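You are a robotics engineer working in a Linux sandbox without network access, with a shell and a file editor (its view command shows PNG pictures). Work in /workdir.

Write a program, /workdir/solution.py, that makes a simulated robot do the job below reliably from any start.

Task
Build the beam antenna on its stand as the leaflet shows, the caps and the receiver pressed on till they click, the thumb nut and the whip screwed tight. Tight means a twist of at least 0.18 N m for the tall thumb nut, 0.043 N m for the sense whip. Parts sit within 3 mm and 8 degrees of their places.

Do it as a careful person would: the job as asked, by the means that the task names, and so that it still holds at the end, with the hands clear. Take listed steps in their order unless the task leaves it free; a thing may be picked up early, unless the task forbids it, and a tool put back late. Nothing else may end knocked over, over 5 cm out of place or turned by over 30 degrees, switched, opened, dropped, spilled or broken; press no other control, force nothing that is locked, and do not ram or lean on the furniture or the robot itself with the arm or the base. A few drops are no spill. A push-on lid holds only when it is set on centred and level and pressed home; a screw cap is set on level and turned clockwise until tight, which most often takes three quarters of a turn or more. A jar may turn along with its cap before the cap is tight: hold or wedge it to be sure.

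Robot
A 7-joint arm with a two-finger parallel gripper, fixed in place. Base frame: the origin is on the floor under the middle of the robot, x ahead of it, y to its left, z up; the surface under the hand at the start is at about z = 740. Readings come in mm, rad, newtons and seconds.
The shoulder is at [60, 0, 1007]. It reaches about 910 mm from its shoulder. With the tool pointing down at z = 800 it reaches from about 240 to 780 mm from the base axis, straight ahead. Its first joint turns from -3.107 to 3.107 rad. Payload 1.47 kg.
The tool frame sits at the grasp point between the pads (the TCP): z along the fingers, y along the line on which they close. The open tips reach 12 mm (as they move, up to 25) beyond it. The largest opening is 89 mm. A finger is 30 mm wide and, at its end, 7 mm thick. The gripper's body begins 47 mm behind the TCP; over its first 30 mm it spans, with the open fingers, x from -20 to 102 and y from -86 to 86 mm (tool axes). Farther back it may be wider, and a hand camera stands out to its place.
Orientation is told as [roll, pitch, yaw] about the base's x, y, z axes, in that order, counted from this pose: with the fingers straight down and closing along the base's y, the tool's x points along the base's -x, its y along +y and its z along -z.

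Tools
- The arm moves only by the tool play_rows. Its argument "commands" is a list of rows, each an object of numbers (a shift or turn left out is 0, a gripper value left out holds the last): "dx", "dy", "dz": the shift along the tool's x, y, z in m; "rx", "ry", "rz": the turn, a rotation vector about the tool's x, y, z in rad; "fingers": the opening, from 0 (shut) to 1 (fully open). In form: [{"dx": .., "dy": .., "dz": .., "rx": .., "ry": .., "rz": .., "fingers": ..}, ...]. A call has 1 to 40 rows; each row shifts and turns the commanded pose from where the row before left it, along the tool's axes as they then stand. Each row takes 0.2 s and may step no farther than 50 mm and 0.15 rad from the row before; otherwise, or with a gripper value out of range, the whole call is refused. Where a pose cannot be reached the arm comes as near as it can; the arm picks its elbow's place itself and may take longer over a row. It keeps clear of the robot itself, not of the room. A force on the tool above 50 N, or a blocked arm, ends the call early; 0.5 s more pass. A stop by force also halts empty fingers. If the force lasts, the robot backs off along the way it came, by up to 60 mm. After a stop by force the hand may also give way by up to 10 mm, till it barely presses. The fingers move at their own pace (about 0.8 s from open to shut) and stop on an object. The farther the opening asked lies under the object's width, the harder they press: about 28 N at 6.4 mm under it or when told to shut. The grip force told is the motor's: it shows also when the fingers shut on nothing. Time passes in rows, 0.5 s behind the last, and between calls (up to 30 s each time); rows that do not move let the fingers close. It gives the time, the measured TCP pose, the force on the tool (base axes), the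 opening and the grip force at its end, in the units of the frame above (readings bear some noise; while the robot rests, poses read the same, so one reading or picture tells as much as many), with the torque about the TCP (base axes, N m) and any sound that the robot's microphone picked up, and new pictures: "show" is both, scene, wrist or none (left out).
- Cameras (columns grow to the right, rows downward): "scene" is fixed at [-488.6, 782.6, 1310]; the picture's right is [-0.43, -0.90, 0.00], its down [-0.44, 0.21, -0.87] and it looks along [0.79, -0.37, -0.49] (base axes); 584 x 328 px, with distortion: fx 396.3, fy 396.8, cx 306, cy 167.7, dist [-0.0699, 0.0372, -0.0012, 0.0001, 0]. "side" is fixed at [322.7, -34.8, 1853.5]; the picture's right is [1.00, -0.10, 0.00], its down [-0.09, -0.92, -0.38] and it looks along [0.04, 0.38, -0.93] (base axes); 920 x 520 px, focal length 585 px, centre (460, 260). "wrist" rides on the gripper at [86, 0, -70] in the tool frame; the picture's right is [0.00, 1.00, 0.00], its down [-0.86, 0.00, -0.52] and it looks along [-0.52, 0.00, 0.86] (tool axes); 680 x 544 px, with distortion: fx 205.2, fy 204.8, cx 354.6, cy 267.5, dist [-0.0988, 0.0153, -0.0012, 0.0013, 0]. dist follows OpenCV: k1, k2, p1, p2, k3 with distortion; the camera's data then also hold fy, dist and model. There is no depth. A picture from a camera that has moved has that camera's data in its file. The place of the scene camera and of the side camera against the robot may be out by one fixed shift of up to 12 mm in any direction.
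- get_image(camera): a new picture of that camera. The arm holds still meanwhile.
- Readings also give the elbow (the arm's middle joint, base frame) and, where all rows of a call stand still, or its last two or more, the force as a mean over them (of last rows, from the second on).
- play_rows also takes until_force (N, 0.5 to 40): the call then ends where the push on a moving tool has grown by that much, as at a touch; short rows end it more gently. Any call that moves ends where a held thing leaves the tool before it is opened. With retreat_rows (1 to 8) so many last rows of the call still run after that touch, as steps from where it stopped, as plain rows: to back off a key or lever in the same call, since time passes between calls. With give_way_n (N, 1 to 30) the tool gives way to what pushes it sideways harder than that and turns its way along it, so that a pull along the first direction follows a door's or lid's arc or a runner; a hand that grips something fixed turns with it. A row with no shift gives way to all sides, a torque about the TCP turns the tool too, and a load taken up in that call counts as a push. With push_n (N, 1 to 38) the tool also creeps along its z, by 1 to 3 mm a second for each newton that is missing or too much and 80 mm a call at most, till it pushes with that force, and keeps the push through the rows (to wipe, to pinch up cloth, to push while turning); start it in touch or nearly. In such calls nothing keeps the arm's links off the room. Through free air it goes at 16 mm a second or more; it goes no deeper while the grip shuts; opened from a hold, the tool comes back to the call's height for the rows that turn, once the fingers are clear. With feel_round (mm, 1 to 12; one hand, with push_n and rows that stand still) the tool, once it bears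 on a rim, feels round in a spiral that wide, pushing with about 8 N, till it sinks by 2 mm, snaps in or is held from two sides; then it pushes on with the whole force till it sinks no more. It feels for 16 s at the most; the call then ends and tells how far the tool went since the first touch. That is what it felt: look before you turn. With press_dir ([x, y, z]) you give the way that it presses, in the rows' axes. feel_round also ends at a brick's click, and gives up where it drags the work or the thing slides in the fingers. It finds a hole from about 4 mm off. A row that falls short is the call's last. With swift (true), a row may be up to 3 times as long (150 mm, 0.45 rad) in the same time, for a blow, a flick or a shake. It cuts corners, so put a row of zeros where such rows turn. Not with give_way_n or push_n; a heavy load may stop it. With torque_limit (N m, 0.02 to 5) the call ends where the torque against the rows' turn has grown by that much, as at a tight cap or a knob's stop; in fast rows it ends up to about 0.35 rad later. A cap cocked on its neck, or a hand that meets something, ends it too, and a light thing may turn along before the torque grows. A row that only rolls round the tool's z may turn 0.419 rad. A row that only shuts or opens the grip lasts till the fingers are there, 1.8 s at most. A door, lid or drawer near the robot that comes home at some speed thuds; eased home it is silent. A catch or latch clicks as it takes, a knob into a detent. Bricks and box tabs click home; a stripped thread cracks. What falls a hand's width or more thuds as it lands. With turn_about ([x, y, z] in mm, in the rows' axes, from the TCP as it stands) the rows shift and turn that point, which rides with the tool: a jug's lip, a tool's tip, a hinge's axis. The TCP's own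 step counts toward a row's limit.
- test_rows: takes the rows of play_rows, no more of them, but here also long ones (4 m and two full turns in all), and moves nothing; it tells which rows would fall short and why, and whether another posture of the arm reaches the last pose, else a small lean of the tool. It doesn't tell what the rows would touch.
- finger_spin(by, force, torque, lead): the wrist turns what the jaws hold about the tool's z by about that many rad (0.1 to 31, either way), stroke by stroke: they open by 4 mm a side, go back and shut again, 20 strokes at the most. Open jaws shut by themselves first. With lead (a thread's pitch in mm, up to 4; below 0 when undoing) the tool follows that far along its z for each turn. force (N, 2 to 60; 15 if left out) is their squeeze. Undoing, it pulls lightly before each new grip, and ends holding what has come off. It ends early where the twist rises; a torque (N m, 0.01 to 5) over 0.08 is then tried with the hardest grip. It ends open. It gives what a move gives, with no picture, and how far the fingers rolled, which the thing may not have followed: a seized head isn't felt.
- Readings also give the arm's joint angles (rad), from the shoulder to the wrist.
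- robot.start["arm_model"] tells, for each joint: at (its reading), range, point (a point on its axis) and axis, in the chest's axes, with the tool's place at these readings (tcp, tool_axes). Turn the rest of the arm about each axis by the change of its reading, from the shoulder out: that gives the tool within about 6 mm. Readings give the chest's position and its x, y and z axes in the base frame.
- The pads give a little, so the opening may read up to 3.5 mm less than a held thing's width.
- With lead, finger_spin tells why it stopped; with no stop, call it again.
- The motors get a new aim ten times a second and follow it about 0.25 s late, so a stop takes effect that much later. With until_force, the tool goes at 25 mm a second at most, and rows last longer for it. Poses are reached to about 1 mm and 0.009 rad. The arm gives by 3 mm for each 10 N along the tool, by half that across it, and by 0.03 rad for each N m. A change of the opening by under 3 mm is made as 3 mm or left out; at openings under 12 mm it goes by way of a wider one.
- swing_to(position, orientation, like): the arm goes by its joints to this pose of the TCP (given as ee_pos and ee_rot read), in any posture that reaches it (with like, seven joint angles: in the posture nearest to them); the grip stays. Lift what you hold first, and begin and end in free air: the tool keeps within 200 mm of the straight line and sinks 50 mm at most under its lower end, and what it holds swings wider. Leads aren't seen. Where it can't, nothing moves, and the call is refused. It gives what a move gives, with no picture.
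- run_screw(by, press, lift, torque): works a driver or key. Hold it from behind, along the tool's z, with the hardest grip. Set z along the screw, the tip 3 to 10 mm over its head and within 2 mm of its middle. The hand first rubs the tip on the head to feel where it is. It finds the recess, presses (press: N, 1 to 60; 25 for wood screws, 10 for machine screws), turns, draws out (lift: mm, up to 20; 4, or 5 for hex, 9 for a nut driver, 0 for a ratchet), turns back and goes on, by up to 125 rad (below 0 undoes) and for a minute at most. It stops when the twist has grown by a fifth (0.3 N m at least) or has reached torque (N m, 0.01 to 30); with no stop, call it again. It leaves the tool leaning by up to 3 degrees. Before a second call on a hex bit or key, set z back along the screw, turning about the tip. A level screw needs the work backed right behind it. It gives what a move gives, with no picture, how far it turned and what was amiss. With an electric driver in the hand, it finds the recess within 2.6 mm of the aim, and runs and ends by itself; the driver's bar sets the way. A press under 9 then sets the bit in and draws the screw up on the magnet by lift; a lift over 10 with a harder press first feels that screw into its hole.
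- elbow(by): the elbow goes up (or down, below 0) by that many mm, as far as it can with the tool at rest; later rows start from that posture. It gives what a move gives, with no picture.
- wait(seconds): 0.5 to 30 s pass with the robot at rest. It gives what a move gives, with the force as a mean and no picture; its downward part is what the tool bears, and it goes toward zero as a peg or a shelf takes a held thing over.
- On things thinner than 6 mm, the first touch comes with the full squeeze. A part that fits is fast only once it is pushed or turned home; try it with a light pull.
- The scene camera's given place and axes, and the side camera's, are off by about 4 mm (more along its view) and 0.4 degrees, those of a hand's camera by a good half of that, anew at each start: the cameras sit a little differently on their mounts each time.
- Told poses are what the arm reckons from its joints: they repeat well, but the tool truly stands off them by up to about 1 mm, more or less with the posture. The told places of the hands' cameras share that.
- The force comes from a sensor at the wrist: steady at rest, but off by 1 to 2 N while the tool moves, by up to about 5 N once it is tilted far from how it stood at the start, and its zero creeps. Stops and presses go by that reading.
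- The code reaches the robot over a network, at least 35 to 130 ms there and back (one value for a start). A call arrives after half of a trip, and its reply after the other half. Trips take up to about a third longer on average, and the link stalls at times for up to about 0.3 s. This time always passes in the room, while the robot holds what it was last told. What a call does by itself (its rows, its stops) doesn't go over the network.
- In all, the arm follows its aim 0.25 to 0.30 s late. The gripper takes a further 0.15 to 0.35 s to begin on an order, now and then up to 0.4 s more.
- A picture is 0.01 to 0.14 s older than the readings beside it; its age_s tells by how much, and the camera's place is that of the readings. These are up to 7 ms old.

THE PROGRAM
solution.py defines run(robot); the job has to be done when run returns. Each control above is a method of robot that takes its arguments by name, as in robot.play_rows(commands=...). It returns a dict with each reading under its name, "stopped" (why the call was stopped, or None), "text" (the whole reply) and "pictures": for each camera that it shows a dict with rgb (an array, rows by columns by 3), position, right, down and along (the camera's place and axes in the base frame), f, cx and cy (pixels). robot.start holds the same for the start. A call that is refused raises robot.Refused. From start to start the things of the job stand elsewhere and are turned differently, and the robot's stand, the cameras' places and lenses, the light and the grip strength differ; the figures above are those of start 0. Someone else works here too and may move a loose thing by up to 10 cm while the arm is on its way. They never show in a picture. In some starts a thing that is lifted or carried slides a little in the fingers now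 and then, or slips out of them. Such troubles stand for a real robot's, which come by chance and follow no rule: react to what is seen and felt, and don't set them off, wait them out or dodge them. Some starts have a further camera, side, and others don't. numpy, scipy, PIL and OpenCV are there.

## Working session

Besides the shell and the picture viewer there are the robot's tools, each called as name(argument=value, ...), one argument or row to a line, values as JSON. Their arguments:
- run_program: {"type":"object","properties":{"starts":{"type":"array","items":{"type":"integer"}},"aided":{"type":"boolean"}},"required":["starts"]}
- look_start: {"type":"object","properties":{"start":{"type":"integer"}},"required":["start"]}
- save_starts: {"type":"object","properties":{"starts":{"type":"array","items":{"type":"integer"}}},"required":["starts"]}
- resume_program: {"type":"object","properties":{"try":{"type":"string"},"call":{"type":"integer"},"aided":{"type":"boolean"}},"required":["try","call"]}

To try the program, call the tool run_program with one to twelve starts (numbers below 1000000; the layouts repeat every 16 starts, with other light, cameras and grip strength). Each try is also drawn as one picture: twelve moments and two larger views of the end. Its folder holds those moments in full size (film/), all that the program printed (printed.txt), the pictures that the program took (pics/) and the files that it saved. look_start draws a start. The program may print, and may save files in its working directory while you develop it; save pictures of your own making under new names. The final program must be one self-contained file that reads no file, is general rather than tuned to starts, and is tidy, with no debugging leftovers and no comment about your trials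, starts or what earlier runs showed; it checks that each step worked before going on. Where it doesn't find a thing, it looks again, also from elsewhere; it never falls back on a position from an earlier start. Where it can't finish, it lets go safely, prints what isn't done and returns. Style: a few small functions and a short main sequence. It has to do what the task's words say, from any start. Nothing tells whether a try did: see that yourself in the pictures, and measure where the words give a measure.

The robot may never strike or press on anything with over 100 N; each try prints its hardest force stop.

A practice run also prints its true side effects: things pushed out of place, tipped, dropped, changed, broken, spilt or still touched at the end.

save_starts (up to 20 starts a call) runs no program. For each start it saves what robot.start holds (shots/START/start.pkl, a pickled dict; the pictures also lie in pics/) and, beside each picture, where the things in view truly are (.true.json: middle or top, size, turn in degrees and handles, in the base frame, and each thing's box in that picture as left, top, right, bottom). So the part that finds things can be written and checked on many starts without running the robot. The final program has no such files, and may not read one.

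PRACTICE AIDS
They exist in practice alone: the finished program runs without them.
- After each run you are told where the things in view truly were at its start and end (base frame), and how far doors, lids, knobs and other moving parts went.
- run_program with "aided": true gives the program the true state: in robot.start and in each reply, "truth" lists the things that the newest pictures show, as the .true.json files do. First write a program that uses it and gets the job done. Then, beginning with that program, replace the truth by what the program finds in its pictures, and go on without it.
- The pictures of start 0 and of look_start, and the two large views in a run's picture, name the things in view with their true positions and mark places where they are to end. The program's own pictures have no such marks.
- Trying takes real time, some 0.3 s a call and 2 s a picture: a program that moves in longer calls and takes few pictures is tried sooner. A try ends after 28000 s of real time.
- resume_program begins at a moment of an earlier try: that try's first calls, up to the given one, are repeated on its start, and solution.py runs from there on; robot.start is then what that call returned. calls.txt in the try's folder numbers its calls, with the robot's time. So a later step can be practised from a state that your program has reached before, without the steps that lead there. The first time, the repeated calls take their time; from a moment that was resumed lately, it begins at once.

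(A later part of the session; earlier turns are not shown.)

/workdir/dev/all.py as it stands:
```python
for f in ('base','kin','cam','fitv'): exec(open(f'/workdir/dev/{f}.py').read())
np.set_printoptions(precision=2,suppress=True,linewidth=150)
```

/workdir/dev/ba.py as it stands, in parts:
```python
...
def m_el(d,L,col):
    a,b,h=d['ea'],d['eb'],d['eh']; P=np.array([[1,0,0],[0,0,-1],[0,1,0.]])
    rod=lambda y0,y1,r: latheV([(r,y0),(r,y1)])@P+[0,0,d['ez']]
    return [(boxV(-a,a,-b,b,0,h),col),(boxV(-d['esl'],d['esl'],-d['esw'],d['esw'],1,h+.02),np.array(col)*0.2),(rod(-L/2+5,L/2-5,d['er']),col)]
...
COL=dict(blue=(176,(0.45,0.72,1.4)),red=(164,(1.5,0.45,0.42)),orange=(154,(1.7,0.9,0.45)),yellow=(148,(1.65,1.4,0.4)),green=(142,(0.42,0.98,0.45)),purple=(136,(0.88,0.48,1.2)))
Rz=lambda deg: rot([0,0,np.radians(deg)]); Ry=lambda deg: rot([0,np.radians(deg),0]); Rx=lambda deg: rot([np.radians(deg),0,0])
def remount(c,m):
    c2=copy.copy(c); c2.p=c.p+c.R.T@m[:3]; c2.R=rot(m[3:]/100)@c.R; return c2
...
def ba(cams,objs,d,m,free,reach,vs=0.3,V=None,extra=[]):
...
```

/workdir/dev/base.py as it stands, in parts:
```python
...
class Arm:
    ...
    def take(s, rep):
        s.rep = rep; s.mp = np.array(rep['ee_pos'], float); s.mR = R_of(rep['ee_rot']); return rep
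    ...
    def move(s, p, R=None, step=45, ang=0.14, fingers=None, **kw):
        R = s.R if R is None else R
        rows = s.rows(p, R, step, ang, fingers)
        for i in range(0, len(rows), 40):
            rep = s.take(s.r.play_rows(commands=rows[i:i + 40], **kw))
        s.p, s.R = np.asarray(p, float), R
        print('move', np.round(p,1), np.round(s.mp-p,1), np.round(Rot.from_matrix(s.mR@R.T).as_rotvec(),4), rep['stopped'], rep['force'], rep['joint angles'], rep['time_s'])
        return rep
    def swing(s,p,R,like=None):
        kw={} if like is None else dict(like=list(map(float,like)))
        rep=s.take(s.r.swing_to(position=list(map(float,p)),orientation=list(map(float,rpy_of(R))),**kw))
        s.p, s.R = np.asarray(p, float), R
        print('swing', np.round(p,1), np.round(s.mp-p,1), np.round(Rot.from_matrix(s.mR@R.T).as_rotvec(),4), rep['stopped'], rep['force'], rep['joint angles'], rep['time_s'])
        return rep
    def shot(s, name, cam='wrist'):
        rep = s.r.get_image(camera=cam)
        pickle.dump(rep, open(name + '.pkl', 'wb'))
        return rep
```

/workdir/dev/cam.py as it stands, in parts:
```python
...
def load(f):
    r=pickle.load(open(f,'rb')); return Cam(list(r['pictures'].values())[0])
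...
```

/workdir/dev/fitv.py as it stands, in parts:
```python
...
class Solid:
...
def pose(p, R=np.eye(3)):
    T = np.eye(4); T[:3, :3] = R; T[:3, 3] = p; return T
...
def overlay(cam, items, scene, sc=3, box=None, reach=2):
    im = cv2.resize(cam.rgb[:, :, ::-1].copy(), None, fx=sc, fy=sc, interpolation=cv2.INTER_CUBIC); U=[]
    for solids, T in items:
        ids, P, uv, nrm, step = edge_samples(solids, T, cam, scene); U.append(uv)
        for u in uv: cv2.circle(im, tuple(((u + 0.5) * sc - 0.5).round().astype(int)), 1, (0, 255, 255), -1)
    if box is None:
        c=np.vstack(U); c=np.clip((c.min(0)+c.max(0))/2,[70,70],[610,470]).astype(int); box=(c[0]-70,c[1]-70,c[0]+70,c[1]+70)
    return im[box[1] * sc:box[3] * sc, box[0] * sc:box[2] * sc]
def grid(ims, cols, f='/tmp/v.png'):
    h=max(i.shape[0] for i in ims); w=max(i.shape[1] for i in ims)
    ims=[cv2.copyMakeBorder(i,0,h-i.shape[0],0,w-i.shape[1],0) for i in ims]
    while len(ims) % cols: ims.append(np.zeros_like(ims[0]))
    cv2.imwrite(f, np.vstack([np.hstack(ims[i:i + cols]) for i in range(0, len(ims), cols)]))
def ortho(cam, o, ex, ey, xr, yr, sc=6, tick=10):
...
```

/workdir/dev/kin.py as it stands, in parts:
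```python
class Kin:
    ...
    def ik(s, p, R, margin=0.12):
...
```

```bash
cd /workdir; cat > /tmp/t.py <<'E'
exec(open('dev/ba.py').read())
d,m,V,TT=pickle.load(open('dev/ba1.pkl','rb'))
L=lambda n: remount(load(f'runs/004_start1/{n}.pkl'),m); M=lambda n: remount(load(f'runs/003_start1/{n}.pkl'),m)
ez=np.array([0,0,1.]); u=lambda a: np.array([np.cos(np.radians(a)),np.sin(np.radians(a)),0])
px=lambda x,y,c,r: np.array([(x-594*c)/1.8+190,(y-576*r)/1.8+20])
st=tri([(L('st0'),px(284,354,0,0)),(L('st100'),px(880,345,1,0)),(L('stlow'),px(1470,445,2,0)),(L('sttop'),px(289,636,0,1))]); print(st)
o=[st[0],st[1],740]
ims=[ortho(L('st0'),o,u(90),ez,(-35,35),(15,85)),ortho(L('stlow'),np.array(o)+[0,30,0],u(0),ez,(-35,35),(15,85)),ortho(L('sttop'),np.array(o)+[0,0,60],u(0),u(90),(-35,35),(-35,35)),ortho(M('st1'),np.array(o)+[0,0,11],u(0),u(90),(-70,70),(-70,70),3,20),
 ortho(L('rectop'),[483,519,772],u(52),u(142),(-35,35),(-35,35)),ortho(L('rec150'),np.array([483,519,756])+13*u(142),u(52),ez,(-35,35),(-35,35)),
 ortho(L('nut0'),[423,131,751],u(97),u(187),(-35,35),(-35,35)),ortho(L('whip70'),[303,363,747],u(159),u(249),(-35,35),(-35,35))]
grid(ims,4)
E
time python3 /tmp/t.py
```

```text
[523.    39.38 814.55]
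real	0m1.328s
user	0m1.326s
sys	0m0.204s
```

View /tmp/v.png

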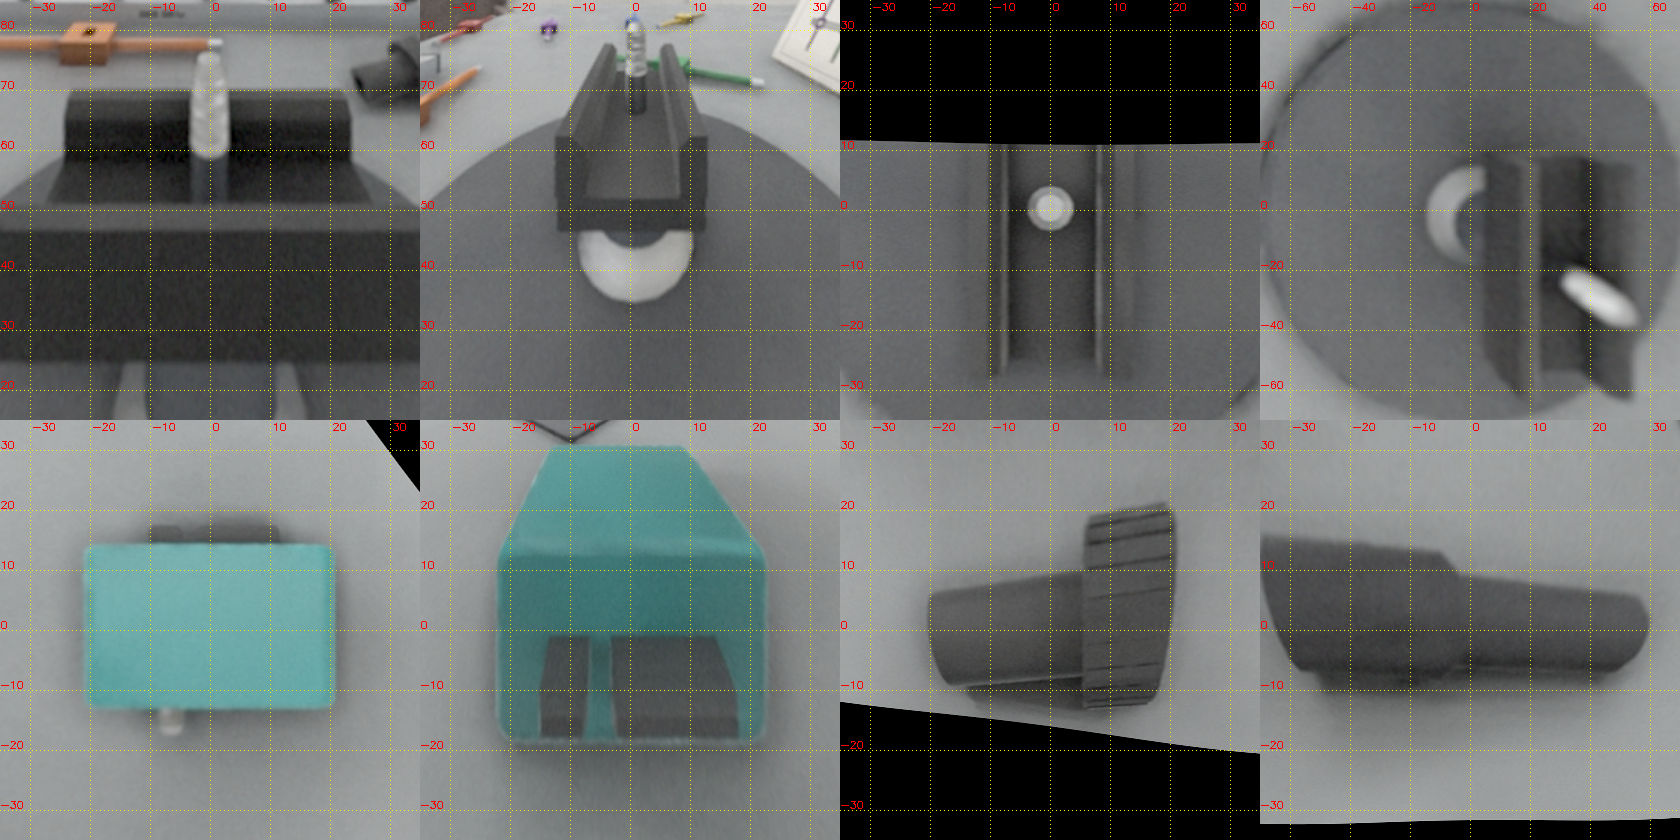

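```bash
cd /workdir; cat > /tmp/t.py <<'E'
exec(open('dev/ba.py').read())
d,m,V,TT=pickle.load(open('dev/ba1.pkl','rb'))
L=lambda n: load(f'runs/004_start1/{n}.pkl'); M=lambda n: load(f'runs/003_start1/{n}.pkl')
ez=np.array([0,0,1.]); u=lambda a: np.array([np.cos(np.radians(a)),np.sin(np.radians(a)),0])
FIX=[1e-3]*6; PL=[2,2,1e-3,1e-3,1e-3,2]; FR=[2,2,2,3,3,3]
d.update(z0=46,z1=52,z2=62,z3=62,z4=75,two=12.5,br=70,ra=21,sl=20,sx=-203,ez=7,sr=3.2)
objs={'boom':[m_boom,TT['boom'],PL]}
for n in COL: objs[n]=[lambda d,n=n:m_el(d,*COL[n]),TT[n],PL]
for i in range(5): objs[f'cap{i}']=[m_cap,TT[f'cap{i}'],PL]
objs['stand']=[m_stand,pose([523,39.3,740],Rz(90)),PL]
objs['rec']=[m_rec,pose(np.array([482.5,518.5,756])-14*u(-38),np.c_[u(52),ez,u(-38)]),PL]
R=Rz(97)@Ry(78); objs['nut']=[m_nut,pose(np.array([423,130.3,751])-17.5*R[:,2],R),FR]
R=Rz(159)@Ry(95); objs['whip']=[m_whip,pose(np.array([303,362.5,747])-29*R[:,2],R),FR]
objs['jig']=[m_jig,pose([554,400,740],Rz(90)),PL]
del objs['jig']
n1='ov1 st0 st1 boom0 boom1 boom2 boom3 boom4 nut0'.split()
allv='st0 st100 st-100 sttop stlow rec150 rec-90 rectop nut0 nut100 nut-80 whip0 whip70 whip159 whip-21 jig90 sock socktop post post2 el cap'.split()
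cams=[M(n) for n in n1]+[L(n) for n in allv]
free=[k for k in d if k not in ('ja','jb','jh','cc')]
for r in (7,7,6,5,5,4,4,3,3,3,2,2,2,2): V=ba(cams,objs,d,m,free,r,V=V)
print({k:float(round(d[k],2)) for k in free}); print({n:objs[n][1][:3,3].round(1).tolist() for n in objs})
for n in ('nut','whip','stand','boom'): print(objs[n][1][:3,:3])
pickle.dump((d,m,V,{n:objs[n][1] for n in objs}),open('dev/ba2.pkl','wb'))
scene=[([Solid(*s) for s in o[0](d)],o[1]) for o in objs.values()]
ims=[]
for n in 'st0 st100 rec150 rec-90 nut0 whip70 sock post'.split():
    i=len(n1)+allv.index(n); ims.append(overlay(remount(cams[i],m+V[i]),scene,scene,2,(240,20,480,260)))
grid(ims,4)
E
time python3 /tmp/t.py | tail -20
```

```text
m [ 0.88 -4.24  2.39  0.41 -0.14 -0.23] V [0.23 0.23 0.23 0.08 0.1  0.1 ] res 0.32
m [ 0.88 -4.25  2.39  0.41 -0.14 -0.23] V [0.23 0.23 0.22 0.08 0.09 0.1 ] res 0.32
m [ 0.87 -4.3   2.43  0.42 -0.14 -0.23] V [0.22 0.23 0.21 0.06 0.08 0.09] res 0.29
m [ 0.87 -4.33  2.45  0.43 -0.14 -0.24] V [0.21 0.22 0.21 0.06 0.08 0.09] res 0.29
m [ 0.87 -4.34  2.46  0.44 -0.14 -0.24] V [0.21 0.23 0.21 0.06 0.08 0.09] res 0.29
m [ 0.87 -4.35  2.46  0.44 -0.14 -0.24] V [0.21 0.23 0.21 0.06 0.08 0.09] res 0.28
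{'bw': 8.08, 'bh': 16.42, 'x0': -231.53, 'x1': 199.39, 'ce': 3.37, 'hr': 3.28, 'sx': -204.09, 'sx2': -203.0, 'sl': 17.96, 'sw': 7.97, 'sh': 25.9, 'ol': 13.55, 'ow': 2.02, 'p0': -149.99, 'p1': -97.01, 'p2': -43.97, 'p3': 43.9, 'p4': 109.98, 'p5': 175.99, 'pl': 4.89, 'pw': 3.38, 'ph': 29.61, 'nr': 2.34, 'nh': 38.24, 'ea': 11.05, 'eb': 13.08, 'eh': 14.22, 'ez': 4.29, 'esl': 5.22, 'esw': 3.68, 'er': 5.16, 'cr': 7.75, 'ch': 14.49, 'ct': 8.06, 'tl': 27.98, 'two': 13.51, 'twi': 8.42, 'br': 69.98, 'bz': 15.22, 'z0': 44.25, 'z1': 50.14, 'z2': 61.13, 'z3': 61.12, 'z4': 74.87, 'sr': 3.08, 'kr': 15.78, 'mr': 10.94, 'kz': 22.26, 'ur': 7.1, 'uz': 24.19, 'uR': 12.77, 'uh': 35.0, 'w0': 7.34, 'w1': 7.14, 'wz': 23.58, 'wz2': 30.51, 'w2': 5.16, 'w3': 4.89, 'w4': 2.87, 'wh': 57.95, 'ra': 20.93, 'rb': 14.6, 'rh': 27.83, 'rc': 0.11, 'b0': -12.96, 'b1': -6.64, 'b2': -3.11, 'b3': 12.73, 'bt': 1.71, 'bd': 5.96, 'qr': 2.43, 'qh': 36.5, 'qx': -8.9, 'qy': 0.13, 'xr': 4.93, 'xh': 32.32}
{'boom': [342.9, 90.6, 740.0], 'blue': [508.2, -281.8, 740.0], 'red': [276.9, -249.9, 740.0], 'orange': [387.7, -24.9, 740.0], 'yellow': [593.0, -312.0, 740.0], 'green': [548.3, -103.0, 740.0], 'purple': [389.8, -250.0, 740.0], 'cap0': [515.2, 227.0, 740.0], 'cap1': [285.2, 90.4, 740.0], 'cap2': [390.0, 279.3, 740.0], 'cap3': [524.3, 295.7, 740.0], 'cap4': [448.0, 281.2, 740.0], 'stand': [522.7, 39.3, 740.0], 'rec': [471.0, 527.9, 756.0], 'nut': [425.2, 113.1, 747.6], 'whip': [329.4, 352.3, 749.8]}
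[[-0.12 -0.99 -0.11]
 [ 0.19 -0.13  0.97]
 [-0.98  0.09  0.2 ]]
[[ 0.08 -0.36 -0.93]
 [-0.02 -0.93  0.36]
 [-1.   -0.01 -0.08]]
[[ 0. -1. -0.]
 [ 1.  0.  0.]
 [-0. -0.  1.]]
[[-0.02  1.    0.  ]
 [-1.   -0.02 -0.  ]
 [-0.   -0.    1.  ]]
real	1m14.257s
user	2m21.098s
sys	0m0.247s
```

View /tmp/v.png

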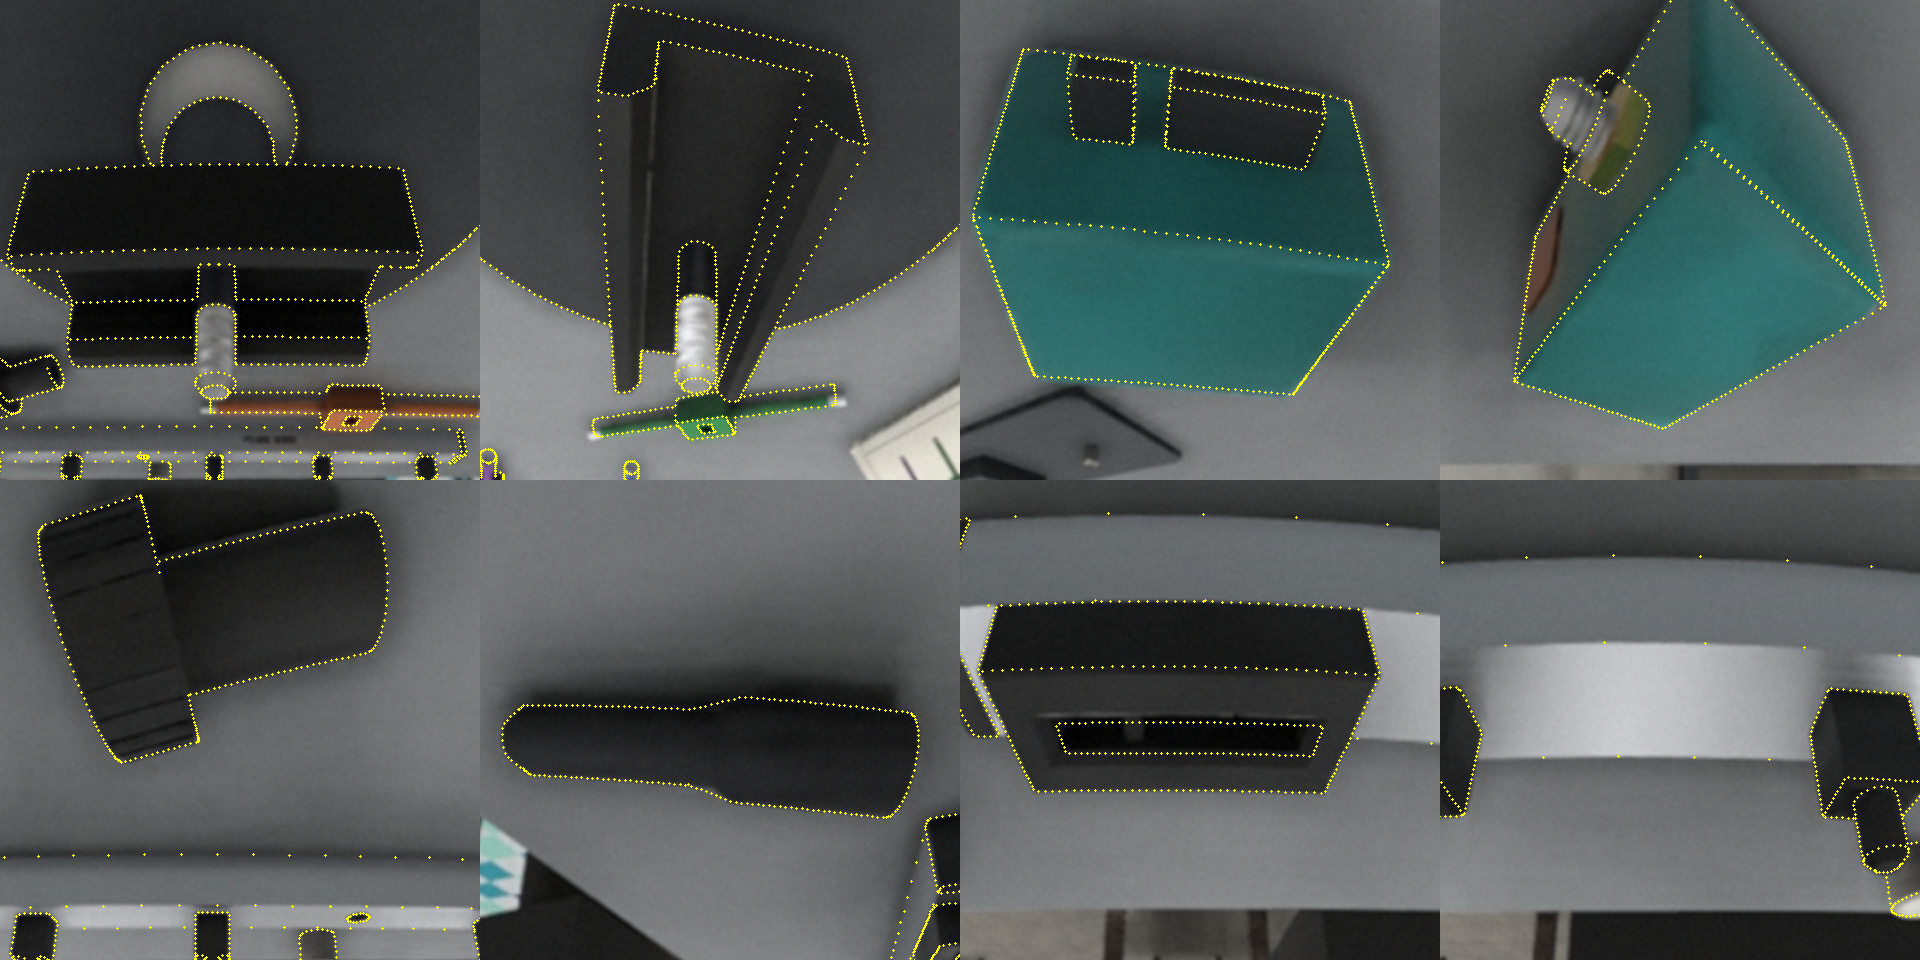

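```bash
cd /workdir
cat > /tmp/t.py <<'E'
exec(open('dev/ba.py').read())
ims=[]
for f,box in (('runs/003_start1/ov1.pkl',(60,290,360,544)),('runs/003_start1/ov0.pkl',(200,280,500,534))):
    c=load(f); im=c.rgb[box[1]:box[3],box[0]:box[2],::-1]; im=(255*(im/255.)**0.5).astype(np.uint8)
    ims.append(cv2.resize(im,None,fx=3,fy=3,interpolation=cv2.INTER_CUBIC))
d,m,V,TT=pickle.load(open('dev/ba2.pkl','rb'))
def toolcam(c,m):
    c=copy.copy(c); a=np.arctan2(0.5172,0.8559); c.p=np.array([86,0,-70.]); c.R=np.array([[0,1,0],[-np.cos(a),0,-np.sin(a)],[-np.sin(a),0,np.cos(a)]]); return remount(c,m)
c=toolcam(load('runs/003_start1/ov1.pkl'),m)
ims.append(np.hstack([ortho(c,[0,s*44.4,0],[1,0,0],[0,0,-1],(-30,30),(-25,50),7) for s in (-1,1)]))
ims.append(np.hstack([ortho(toolcam(load(f'runs/003_start1/{n}.pkl'),m),[15,0,0],[0,1,0],[0,0,-1],r,(-30,45),7) for n,r in (('ov1',(-90,-20)),('ov0',(-30,30)))]))
grid(ims,2)
E
time python3 /tmp/t.py | tail -20
```

```text
real	0m0.746s
user	0m0.775s
sys	0m0.140s
```

View /tmp/v.png

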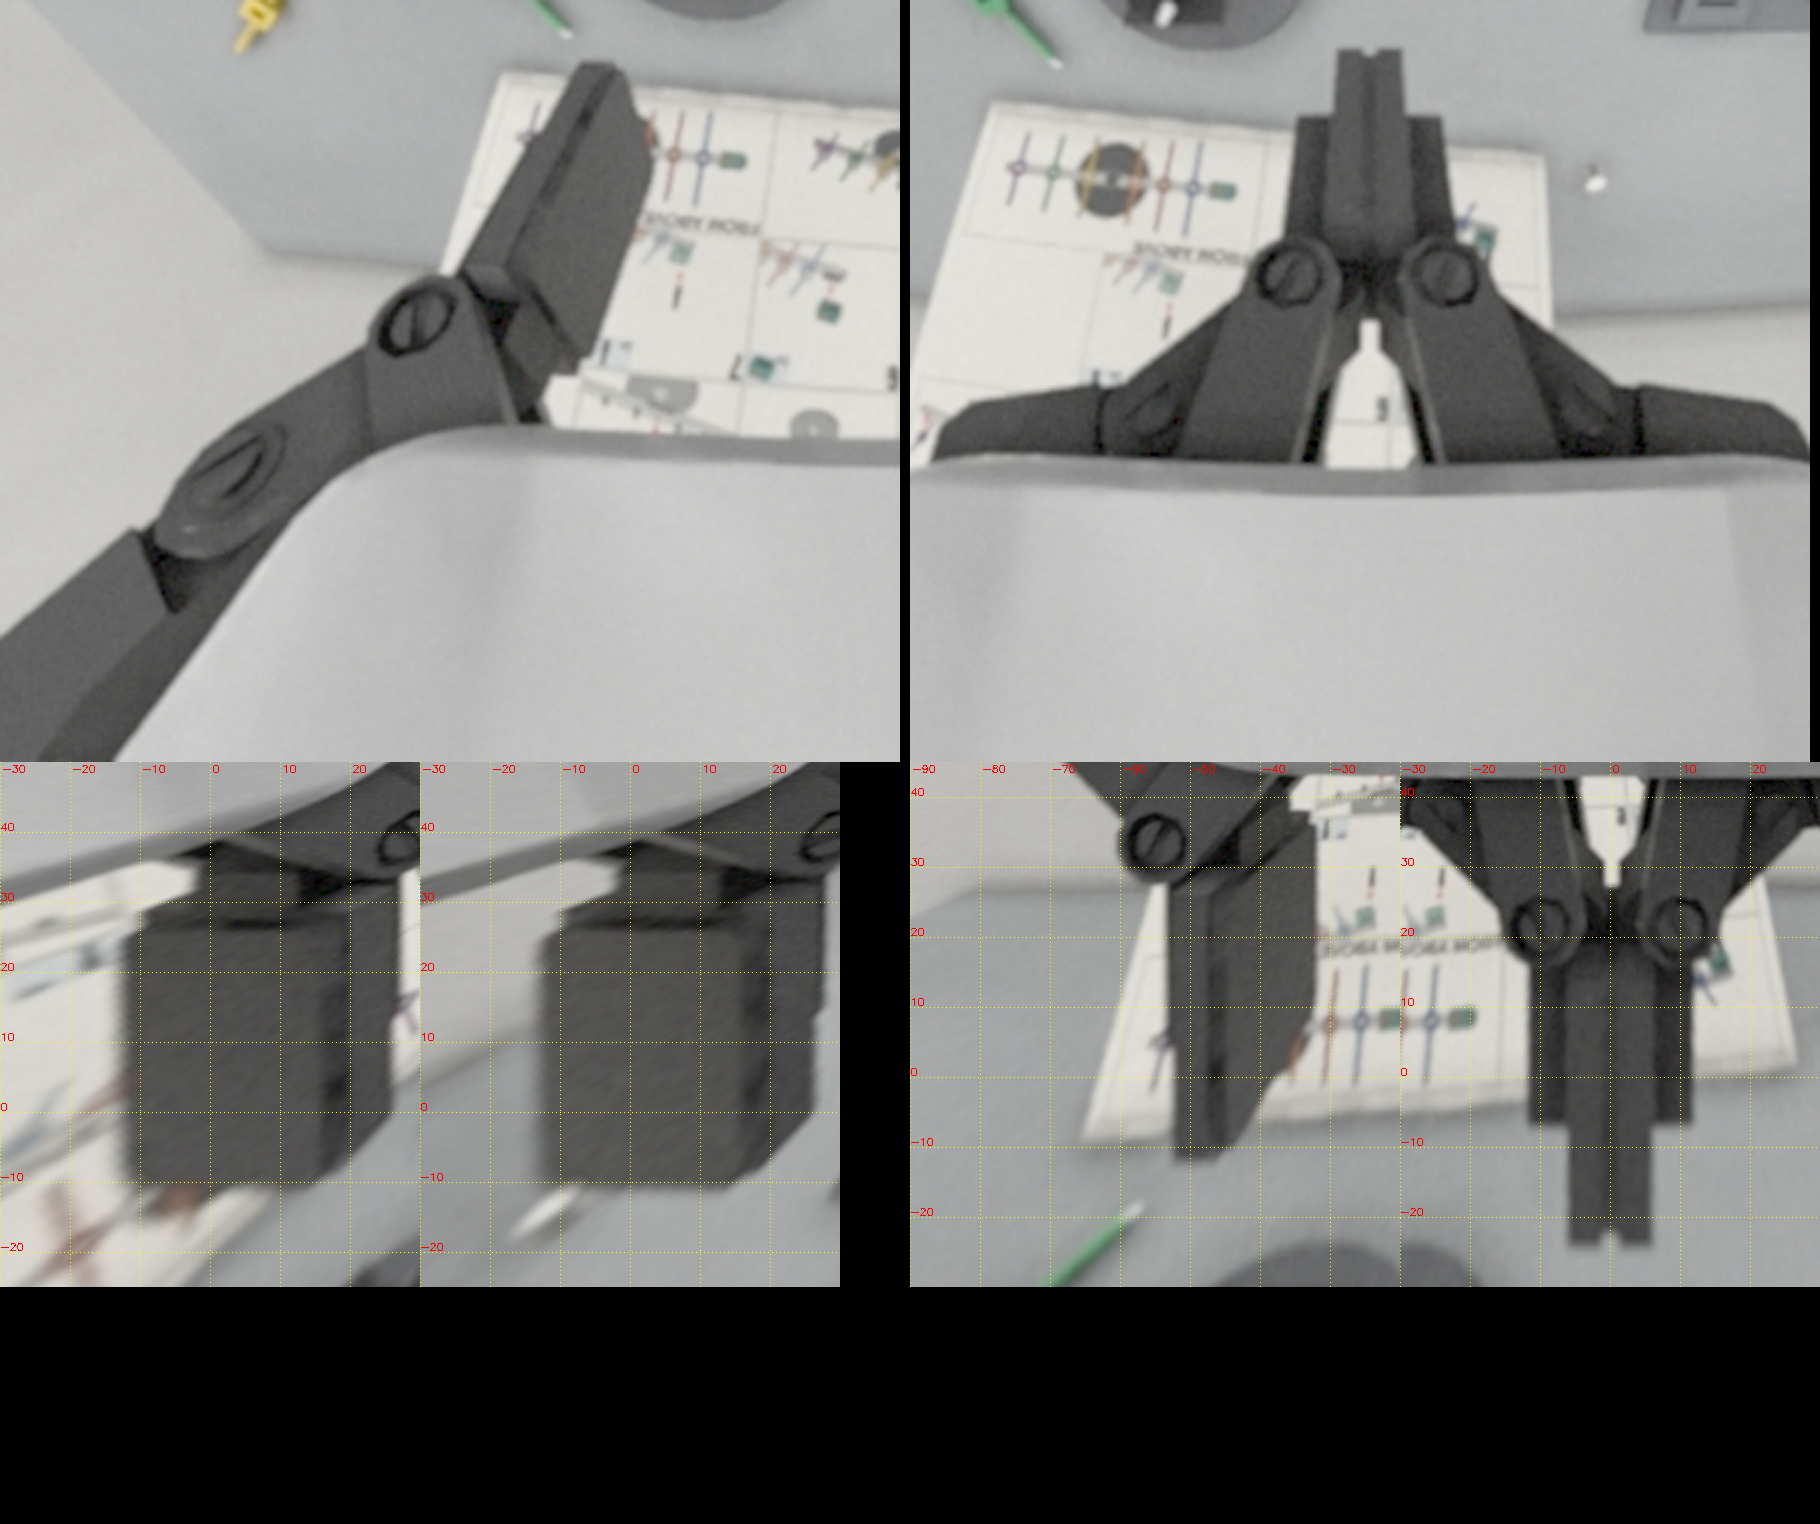

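```bash
cd /workdir; cat >> dev/base.py <<'E'
def u(a): return np.array([np.cos(np.radians(a)),np.sin(np.radians(a)),0])
def tool(z,x):
    z=np.array(z,float); z/=np.linalg.norm(z); y=np.cross(z,x); y/=np.linalg.norm(y); return np.c_[np.cross(y,z),y,z]
EZ=np.array([0,0,1.])
def tipz(o): return 12+np.sqrt(55**2-(35.465-(89-o)/2)**2)-42.04
def say(tag,rep): print(tag,'|',' | '.join(l for l in rep['text'].split('\n') if not l.startswith(('chest','elbow','joint','truth'))))
def grip(a,mm): return a.take(a.r.play_rows(commands=[{'fingers':float(mm/89)}]))
def goto(a,k,p,R):
    q=k.ik(np.array(p,float),R,0.06); rep=a.swing(p,R,q); return rep
def settle(a,p,R,n=2):
    for i in range(n):
        a.p,a.R=a.mp.copy(),a.mR.copy(); a.move(p,R)
E
cat > dev/e3.py <<'E'
def run(robot):
    a = Arm(robot); k = Kin(robot.start)
    R=tool(-EZ,u(-91.1)); hole=np.array([342.9,90.6,0]); g=hole-47*u(-91.1)
    grip(a,40)
    goto(a,k,g+[0,0,850],R)
    a.move(g+[0,0,800],R)
    for i in range(2): say('still',a.take(robot.play_rows(commands=[{}]*2)))
    for d in ([0.3,0,0],[0.3,0,0],[0.3,0,0],[-0.3,0,0],[-0.3,0,0],[-0.3,0,0],[0,0.3,0],[0,0.3,0],[0,-0.6,0],[0,0,-1],[0,0,1],[2,0,0],[-2,0,0]):
        a.move(a.p+d,R)
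    a.move(g+[0,0,768],R); say('grip',grip(a,0))
    say('lift',a.move(g+[0,0,860],R)); a.shot('held')
    R=tool(-EZ,u(-90)); g=np.array([522.7,39.3,0])-47*u(-90)
    a.move(g+[0,0,860],R); a.move(g+[0,0,768+75+4],R); a.shot('above')
    for i in range(7):
        say('down',a.move(a.p-[0,0,1.5],R))
E
cat dev/base.py dev/kin.py dev/e3.py > solution.py
```

```text
(no output)
```

run_program(
  starts=[1],
)

```text
start 1: the program ran to its end; ended at 31 s after 32 calls; force stops 0; side effects: none; picture: runs/005_start1/film.png
truly, at the start (base frame, mm): antenna boom middle [343.0, 107.0, 759.0], turned -91.0 degrees; blue antenna element middle [508.0, -281.0, 747.0], turned -180.0 degrees; red antenna element middle [277.0, -250.0, 747.0], turned 170.0 degrees; orange antenna element middle [388.0, -24.0, 747.0], turned -1.0 degrees; yellow antenna element middle [593.0, -312.0, 747.0], turned -140.0 degrees; green antenna element middle [549.0, -103.0, 747.0], turned -63.0 degrees; purple antenna element middle [390.0, -250.0, 747.0], turned -18.0 degrees; tall thumb nut middle [423.0, 131.0, 751.0], turned -83.0 degrees; push cap middle [516.0, 228.0, 747.0], turned 87.0 degrees; push cap middle [285.0, 91.0, 747.0], turned -78.0 degrees; push cap middle [390.0, 280.0, 747.0], turned -149.0 degrees; push cap middle [525.0, 296.0, 747.0], turned 83.0 degrees; push cap middle [448.0, 282.0, 747.0], turned -142.0 degrees; push cap middle [726.0, 323.0, 747.0], turned -9.0 degrees; signal receiver middle [483.0, 519.0, 756.0], turned 52.0 degrees; sense whip middle [303.0, 363.0, 747.0], turned 159.0 degrees
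truly, at the end (base frame, mm): antenna boom middle [346.0, 109.0, 759.0], turned -91.0 degrees; blue antenna element middle [508.0, -281.0, 747.0], turned -180.0 degrees; red antenna element middle [277.0, -250.0, 747.0], turned 170.0 degrees; orange antenna element middle [388.0, -24.0, 747.0], turned -1.0 degrees; yellow antenna element middle [593.0, -312.0, 747.0], turned -140.0 degrees; green antenna element middle [549.0, -103.0, 747.0], turned -63.0 degrees; purple antenna element middle [390.0, -250.0, 747.0], turned -18.0 degrees; tall thumb nut middle [421.0, 130.0, 751.0], turned -133.0 degrees; push cap middle [516.0, 228.0, 747.0], turned 87.0 degrees; push cap middle [285.0, 91.0, 747.0], turned -78.0 degrees; push cap middle [390.0, 280.0, 747.0], turned -149.0 degrees; push cap middle [525.0, 296.0, 747.0], turned 83.0 degrees; push cap middle [448.0, 282.0, 747.0], turned -142.0 degrees; push cap middle [726.0, 323.0, 747.0], turned -9.0 degrees; signal receiver middle [483.0, 519.0, 756.0], turned 52.0 degrees; sense whip middle [303.0, 363.0, 747.0], turned 159.0 degrees
ed one
move [522.7  86.3 860. ] [ 0.  -0.8  0.1] [ 0.004   0.002  -0.0008] None [0.3, -0.2, -0.1] [0.276, 0.147, -0.096, 2.194, 0.024, 0.803, 1.735] 23.7
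move [522.7  86.3 847. ] [ 0.1 -0.5  0.6] [0.004  0.     0.0012] None [0.1, 0.1, 0.4] [0.276, 0.169, -0.094, 2.204, 0.028, 0.768, 1.731] 24.6
move [522.7  86.3 845.5] [ 0.2 -0.4  0. ] [0.004  0.     0.0012] None [0.1, -0.1, 0.5] [0.276, 0.175, -0.094, 2.206, 0.028, 0.761, 1.731] 25.6
down | time_s: 25.6 | ee_pos: [522.9, 85.9, 845.5] | ee_rot: [0.0, -0.004, 1.572] | force: [0.1, -0.1, 0.5] | torque: [0.01, 0.0, -0.01] | opening: 0.0 | finger_force: 22.2
move [522.7  86.3 844. ] [ 0.  -0.4  0.5] [0.004  0.     0.0012] None [0.0, -0.1, 0.4] [0.276, 0.176, -0.094, 2.208, 0.028, 0.759, 1.731] 26.5
down | time_s: 26.5 | ee_pos: [522.7, 85.9, 844.5] | ee_rot: [0.0, -0.004, 1.572] | force: [0.0, -0.1, 0.4] | torque: [0.02, -0.01, -0.01] | opening: 0.0 | finger_force: 22.2
move [522.7  86.3 842.5] [ 0.4 -0.5 -0.3] [0.004  0.     0.0012] None [0.3, -0.5, 0.5] [0.274, 0.182, -0.094, 2.208, 0.03, 0.752, 1.731] 27.3
down | time_s: 27.3 | ee_pos: [523.1, 85.8, 842.2] | ee_rot: [0.0, -0.004, 1.572] | force: [0.3, -0.5, 0.5] | torque: [0.07, 0.04, 0.0] | opening: 0.0 | finger_force: 22.4
move [522.7  86.3 841. ] [ 0.5 -0.2  0.2] [0.004  0.     0.0012] None [0.4, -0.3, 0.3] [0.274, 0.183, -0.094, 2.21, 0.03, 0.75, 1.73] 28.2
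down | time_s: 28.2 | ee_pos: [523.2, 86.1, 841.2] | ee_rot: [0.0, -0.004, 1.572] | force: [0.4, -0.3, 0.3] | torque: [0.04, 0.05, 0.0] | opening: 0.0 | finger_force: 22.0
move [522.7  86.3 839.5] [ 0.3 -0.3  0.6] [0.004  0.     0.0012] None [0.0, -0.1, 0.2] [0.274, 0.185, -0.094, 2.211, 0.03, 0.747, 1.73] 29.1
down | time_s: 29.1 | ee_pos: [523.0, 86.0, 840.1] | ee_rot: [0.0, -0.004, 1.572] | force: [0.0, -0.1, 0.2] | torque: [0.03, 0.0, -0.01] | opening: 0.0 | finger_force: 22.4
move [522.7  86.3 838. ] [0.3 0.3 0.2] [0.004  0.     0.0012] None [0.2, -0.2, 0.2] [0.276, 0.188, -0.093, 2.213, 0.03, 0.742, 1.731] 29.9
down | time_s: 29.9 | ee_pos: [523.0, 86.6, 838.2] | ee_rot: [0.0, -0.004, 1.572] | force: [0.2, -0.2, 0.2] | torque: [0.03, 0.03, -0.01] | opening: 0.0 | finger_force: 22.3
move [522.7  86.3 836.5] [-0.2  0.4  0.4] [0.004  0.     0.0012] None [0.3, -0.1, -0.1] [0.276, 0.19, -0.093, 2.213, 0.031, 0.738, 1.731] 30.8
down | time_s: 30.8 | ee_pos: [522.5, 86.7, 836.9] | ee_rot: [0.0, -0.004, 1.572] | force: [0.3, -0.1, -0.1] | torque: [0.02, 0.05, -0.01] | opening: 0.0 | finger_force: 22.4
```

```bash
cd /workdir; d=$(ls -d runs/*/ | tail -1); echo $d; head -30 $d/printed.txt | cut -c1-200
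```

```text
runs/005_start1/
swing [343.8 137.6 850. ] [-0.4  0.3 -0.5] [-0.002   0.002   0.0034] None [0.0, -0.2, -0.1] [0.438, -0.332, 0.016, 2.747, 0.007, 0.728, 2.035] 3.6
move [343.8 137.6 800. ] [-0.3 -0.6 -0.3] [0.0001 0.003  0.0014] None [0.1, -0.4, -0.2] [0.429, -0.173, 0.023, 2.791, 0.01, 0.527, 2.032] 4.6
still | time_s: 5.7 | ee_pos: [343.7, 137.1, 800.2] | ee_rot: [0.002, 0.0, 1.553] | force: [0.0, -0.2, 0.1] | mean force: [-0.1, -0.21, -0.02] | torque: [0.04, 0.0, 0.0] | opening: 40.0 | finger_force
still | time_s: 6.8 | ee_pos: [343.7, 137.1, 800.1] | ee_rot: [0.002, 0.0, 1.553] | force: [-0.2, -0.1, 0.1] | mean force: [-0.11, -0.2, 0.05] | torque: [0.02, -0.04, 0.0] | opening: 40.0 | finger_for
move [344.1 137.6 800. ] [-0.4 -0.5  0.2] [0.     0.002  0.0014] None [-0.1, -0.2, 0.1] [0.429, -0.175, 0.023, 2.791, 0.009, 0.525, 2.032] 7.6
move [344.4 137.6 800. ] [ 0.5 -0.2 -0.1] [0.     0.002  0.0014] None [0.1, -0.1, -0.2] [0.429, -0.171, 0.021, 2.787, 0.009, 0.525, 2.032] 8.5
move [344.7 137.6 800. ] [ 0.2 -0.2 -0.1] [0.     0.002  0.0014] None [-0.2, -0.3, 0.1] [0.429, -0.171, 0.021, 2.789, 0.009, 0.525, 2.032] 9.4
move [344.4 137.6 800. ] [ 0.5 -0.2  0. ] [0.     0.002  0.0014] None [0.0, -0.1, -0.2] [0.429, -0.171, 0.021, 2.789, 0.009, 0.525, 2.032] 10.2
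move [344.1 137.6 800. ] [ 0.8 -0.2 -0.1] [0.     0.002  0.0014] None [-0.4, -0.1, -0.1] [0.429, -0.171, 0.021, 2.789, 0.009, 0.525, 2.032] 11.1
move [343.8 137.6 800. ] [ 0.1 -0.5  0.2] [0.     0.002  0.0014] None [0.1, -0.2, 0.1] [0.429, -0.175, 0.023, 2.791, 0.009, 0.525, 2.032] 12.0
move [343.8 137.9 800. ] [-0.3  0.2  0.3] [0.     0.002  0.0014] None [0.0, -0.3, 0.1] [0.431, -0.175, 0.024, 2.791, 0.01, 0.525, 2.033] 12.8
move [343.8 138.2 800. ] [-0.2 -0.2  0.3] [0.     0.002  0.0014] None [0.1, -0.3, 0.0] [0.431, -0.175, 0.024, 2.791, 0.01, 0.525, 2.033] 13.7
move [343.8 137.6 800. ] [-0.2  0.4  0.3] [0.     0.002  0.0014] None [0.1, -0.2, 0.1] [0.431, -0.175, 0.024, 2.791, 0.01, 0.525, 2.033] 14.6
move [343.8 137.6 799. ] [-0.  -0.5  0.1] [0.     0.002  0.0014] None [-0.2, -0.1, -0.1] [0.429, -0.171, 0.023, 2.793, 0.009, 0.522, 2.032] 15.4
move [343.8 137.6 800. ] [-0.  -0.4  0.2] [0.     0.     0.0014] None [-0.2, -0.2, 0.2] [0.429, -0.175, 0.023, 2.793, 0.009, 0.525, 2.032] 16.3
move [345.8 137.6 800. ] [-0.1 -0.2  0.1] [0.     0.002  0.0014] None [0.1, -0.4, 0.1] [0.428, -0.168, 0.023, 2.784, 0.009, 0.525, 2.03] 17.2
move [343.8 137.6 800. ] [ 0.2 -0.5  0.2] [0.     0.     0.0014] None [-0.3, -0.3, 0.1] [0.428, -0.175, 0.023, 2.793, 0.01, 0.525, 2.032] 18.1
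move [343.8 137.6 768. ] [-0.6 -0.5 -0.1] [0.     0.002  0.0014] None [0.0, 0.0, 0.2] [0.422, -0.051, 0.028, 2.803, 0.005, 0.391, 2.035] 19.0
grip | time_s: 20.5 | ee_pos: [342.8, 137.1, 767.6] | ee_rot: [0.002, 0.0, 1.553] | force: [-0.3, -0.1, 1.0] | mean force: [0.04, 0.11, 0.29] | torque: [0.16, 0.05, 0.05] | opening: 16.1 | finger_forc
move [343.8 137.6 860. ] [ 0.1 -0.1  0.3] [ 0.002  -0.      0.0014] stopped in row 3: the held thing left the tool; the commanded pose is now the measured one [-0.1, 0.1, -0.3] [0.415, -0.361, 0.037, 
lift | time_s: 21.8 | ee_pos: [343.9, 137.5, 860.3] | ee_rot: [0.0, -0.002, 1.553] | force: [-0.1, 0.1, -0.3] | torque: [-0.02, -0.01, 0.0] | opening: 0.0 | finger_force: 22.7 | stopped in row 3: the 
move [522.7  86.3 860. ] [ 0.  -0.8  0.1] [ 0.004   0.002  -0.0008] None [0.3, -0.2, -0.1] [0.276, 0.147, -0.096, 2.194, 0.024, 0.803, 1.735] 23.7
move [522.7  86.3 847. ] [ 0.1 -0.5  0.6] [0.004  0.     0.0012] None [0.1, 0.1, 0.4] [0.276, 0.169, -0.094, 2.204, 0.028, 0.768, 1.731] 24.6
move [522.7  86.3 845.5] [ 0.2 -0.4  0. ] [0.004  0.     0.0012] None [0.1, -0.1, 0.5] [0.276, 0.175, -0.094, 2.206, 0.028, 0.761, 1.731] 25.6
down | time_s: 25.6 | ee_pos: [522.9, 85.9, 845.5] | ee_rot: [0.0, -0.004, 1.572] | force: [0.1, -0.1, 0.5] | torque: [0.01, 0.0, -0.01] | opening: 0.0 | finger_force: 22.2
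move [522.7  86.3 844. ] [ 0.  -0.4  0.5] [0.004  0.     0.0012] None [0.0, -0.1, 0.4] [0.276, 0.176, -0.094, 2.208, 0.028, 0.759, 1.731] 26.5
down | time_s: 26.5 | ee_pos: [522.7, 85.9, 844.5] | ee_rot: [0.0, -0.004, 1.572] | force: [0.0, -0.1, 0.4] | torque: [0.02, -0.01, -0.01] | opening: 0.0 | finger_force: 22.2
move [522.7  86.3 842.5] [ 0.4 -0.5 -0.3] [0.004  0.     0.0012] None [0.3, -0.5, 0.5] [0.274, 0.182, -0.094, 2.208, 0.03, 0.752, 1.731] 27.3
down | time_s: 27.3 | ee_pos: [523.1, 85.8, 842.2] | ee_rot: [0.0, -0.004, 1.572] | force: [0.3, -0.5, 0.5] | torque: [0.07, 0.04, 0.0] | opening: 0.0 | finger_force: 22.4
move [522.7  86.3 841. ] [ 0.5 -0.2  0.2] [0.004  0.     0.0012] None [0.4, -0.3, 0.3] [0.274, 0.183, -0.094, 2.21, 0.03, 0.75, 1.73] 28.2
```

```bash
cd /workdir; grep -E '^(grip|lift)' runs/005_start1/printed.txt; ls runs/005_start1/film; python3 - <<'E'
import cv2,glob,numpy as np
f=sorted(glob.glob('/workdir/runs/005_start1/film/*'))[6:10]
ims=[cv2.imread(x) for x in f]; print(ims[0].shape)
cv2.imwrite('/tmp/v.png',np.vstack([np.hstack(ims[:2]),np.hstack(ims[2:])]))
E
```

```text
grip | time_s: 20.5 | ee_pos: [342.8, 137.1, 767.6] | ee_rot: [0.002, 0.0, 1.553] | force: [-0.3, -0.1, 1.0] | mean force: [0.04, 0.11, 0.29] | torque: [0.16, 0.05, 0.05] | opening: 16.1 | finger_force: 27.7
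lift | time_s: 21.8 | ee_pos: [343.9, 137.5, 860.3] | ee_rot: [0.0, -0.002, 1.553] | force: [-0.1, 0.1, -0.3] | torque: [-0.02, -0.01, 0.0] | opening: 0.0 | finger_force: 22.7 | stopped in row 3: the held thing left the tool; the commanded pose is now the measured one
00_0s.png
01_6s.png
02_6s.png
03_11s.png
04_11s.png
05_16s.png
06_16s.png
07_22s.png
08_22s.png
09_27s.png
10_27s.png
11_31s.png
(400, 640, 3)
```

View /tmp/v.png

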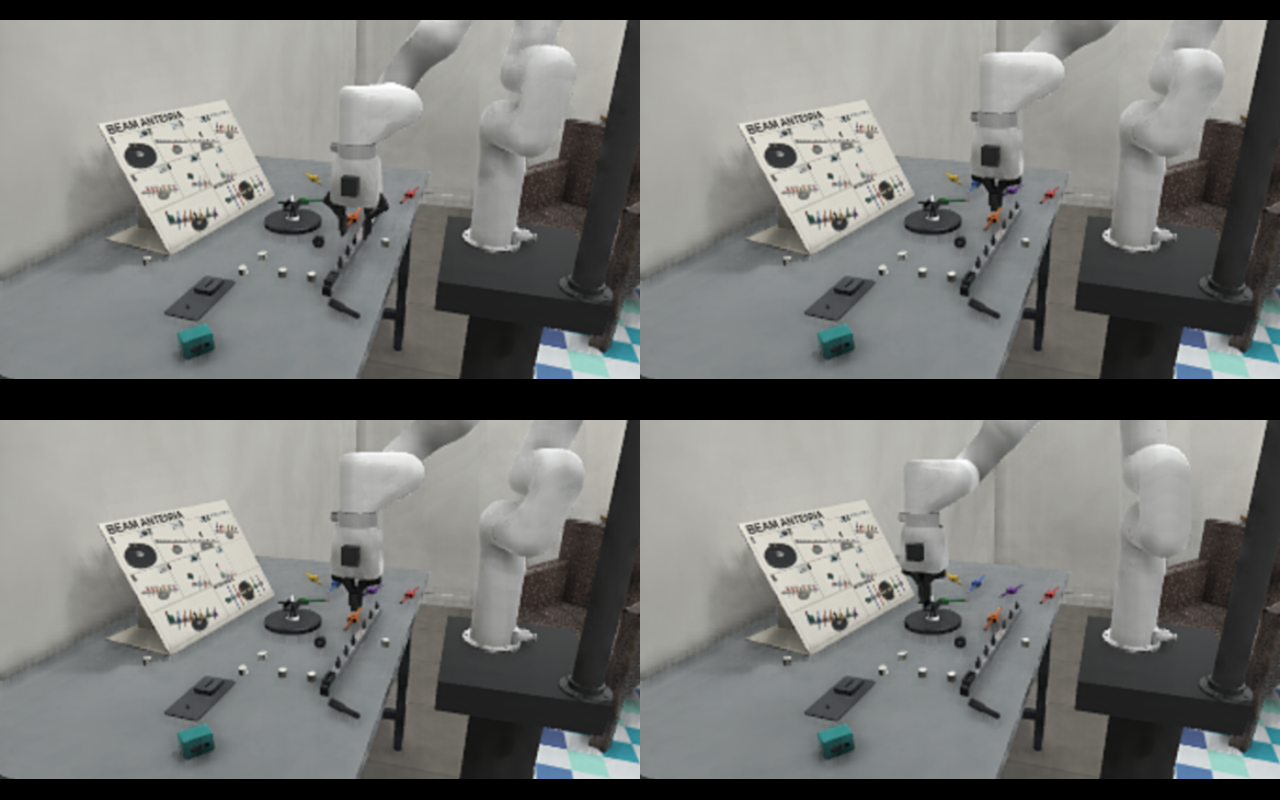

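```bash
cd /workdir; sed -n 19,23p runs/005_start1/calls.txt; cat > dev/e3.py <<'E'
def brief(tag,rep): print(tag,rep['time_s'],rep['ee_pos'],rep['ee_rot'],'F',rep.get('mean force',rep['force']),'T',rep['torque'],'o',rep['opening'],rep['finger_force'],rep['stopped'],[l for l in rep['text'].split('\n') if ':' not in l or l.split(':')[0] not in ('time_s','ee_pos','ee_rot','force','mean force','torque','opening','finger_force','joint angles','elbow','chest position','chest axes','stopped')and not l.startswith('joints allow')])
def run(robot):
    a = Arm(robot); print(robot.start.keys())
    R=a.R
    for dz in (2,3,5,10,20,20,30):
        brief('lift',a.move(a.p+[0,0,dz],R,step=10))
    a.shot('held')
    R=tool(-EZ,u(-90)); g=np.array([522.7,39.3,0])-47*u(-90)
    brief('over',a.move(g+[0,0,860],R,step=20)); a.move(g+[0,0,768+75+4],R); a.shot('above')
    for i in range(7):
        brief('down',a.move(a.p-[0,0,1.5],R))
E
sed -i "s/^        print('move'/        if getattr(s,'verbose',0): print('move'/" dev/base.py; sed -n 1p dev/e3.py >> dev/base.py
cat dev/base.py dev/kin.py dev/e3.py > solution.py
```

```text
19 19.0 s play_rows
20 20.5 s play_rows
21 21.8 s play_rows
22 21.9 s get_image
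23 23.7 s play_rows
```

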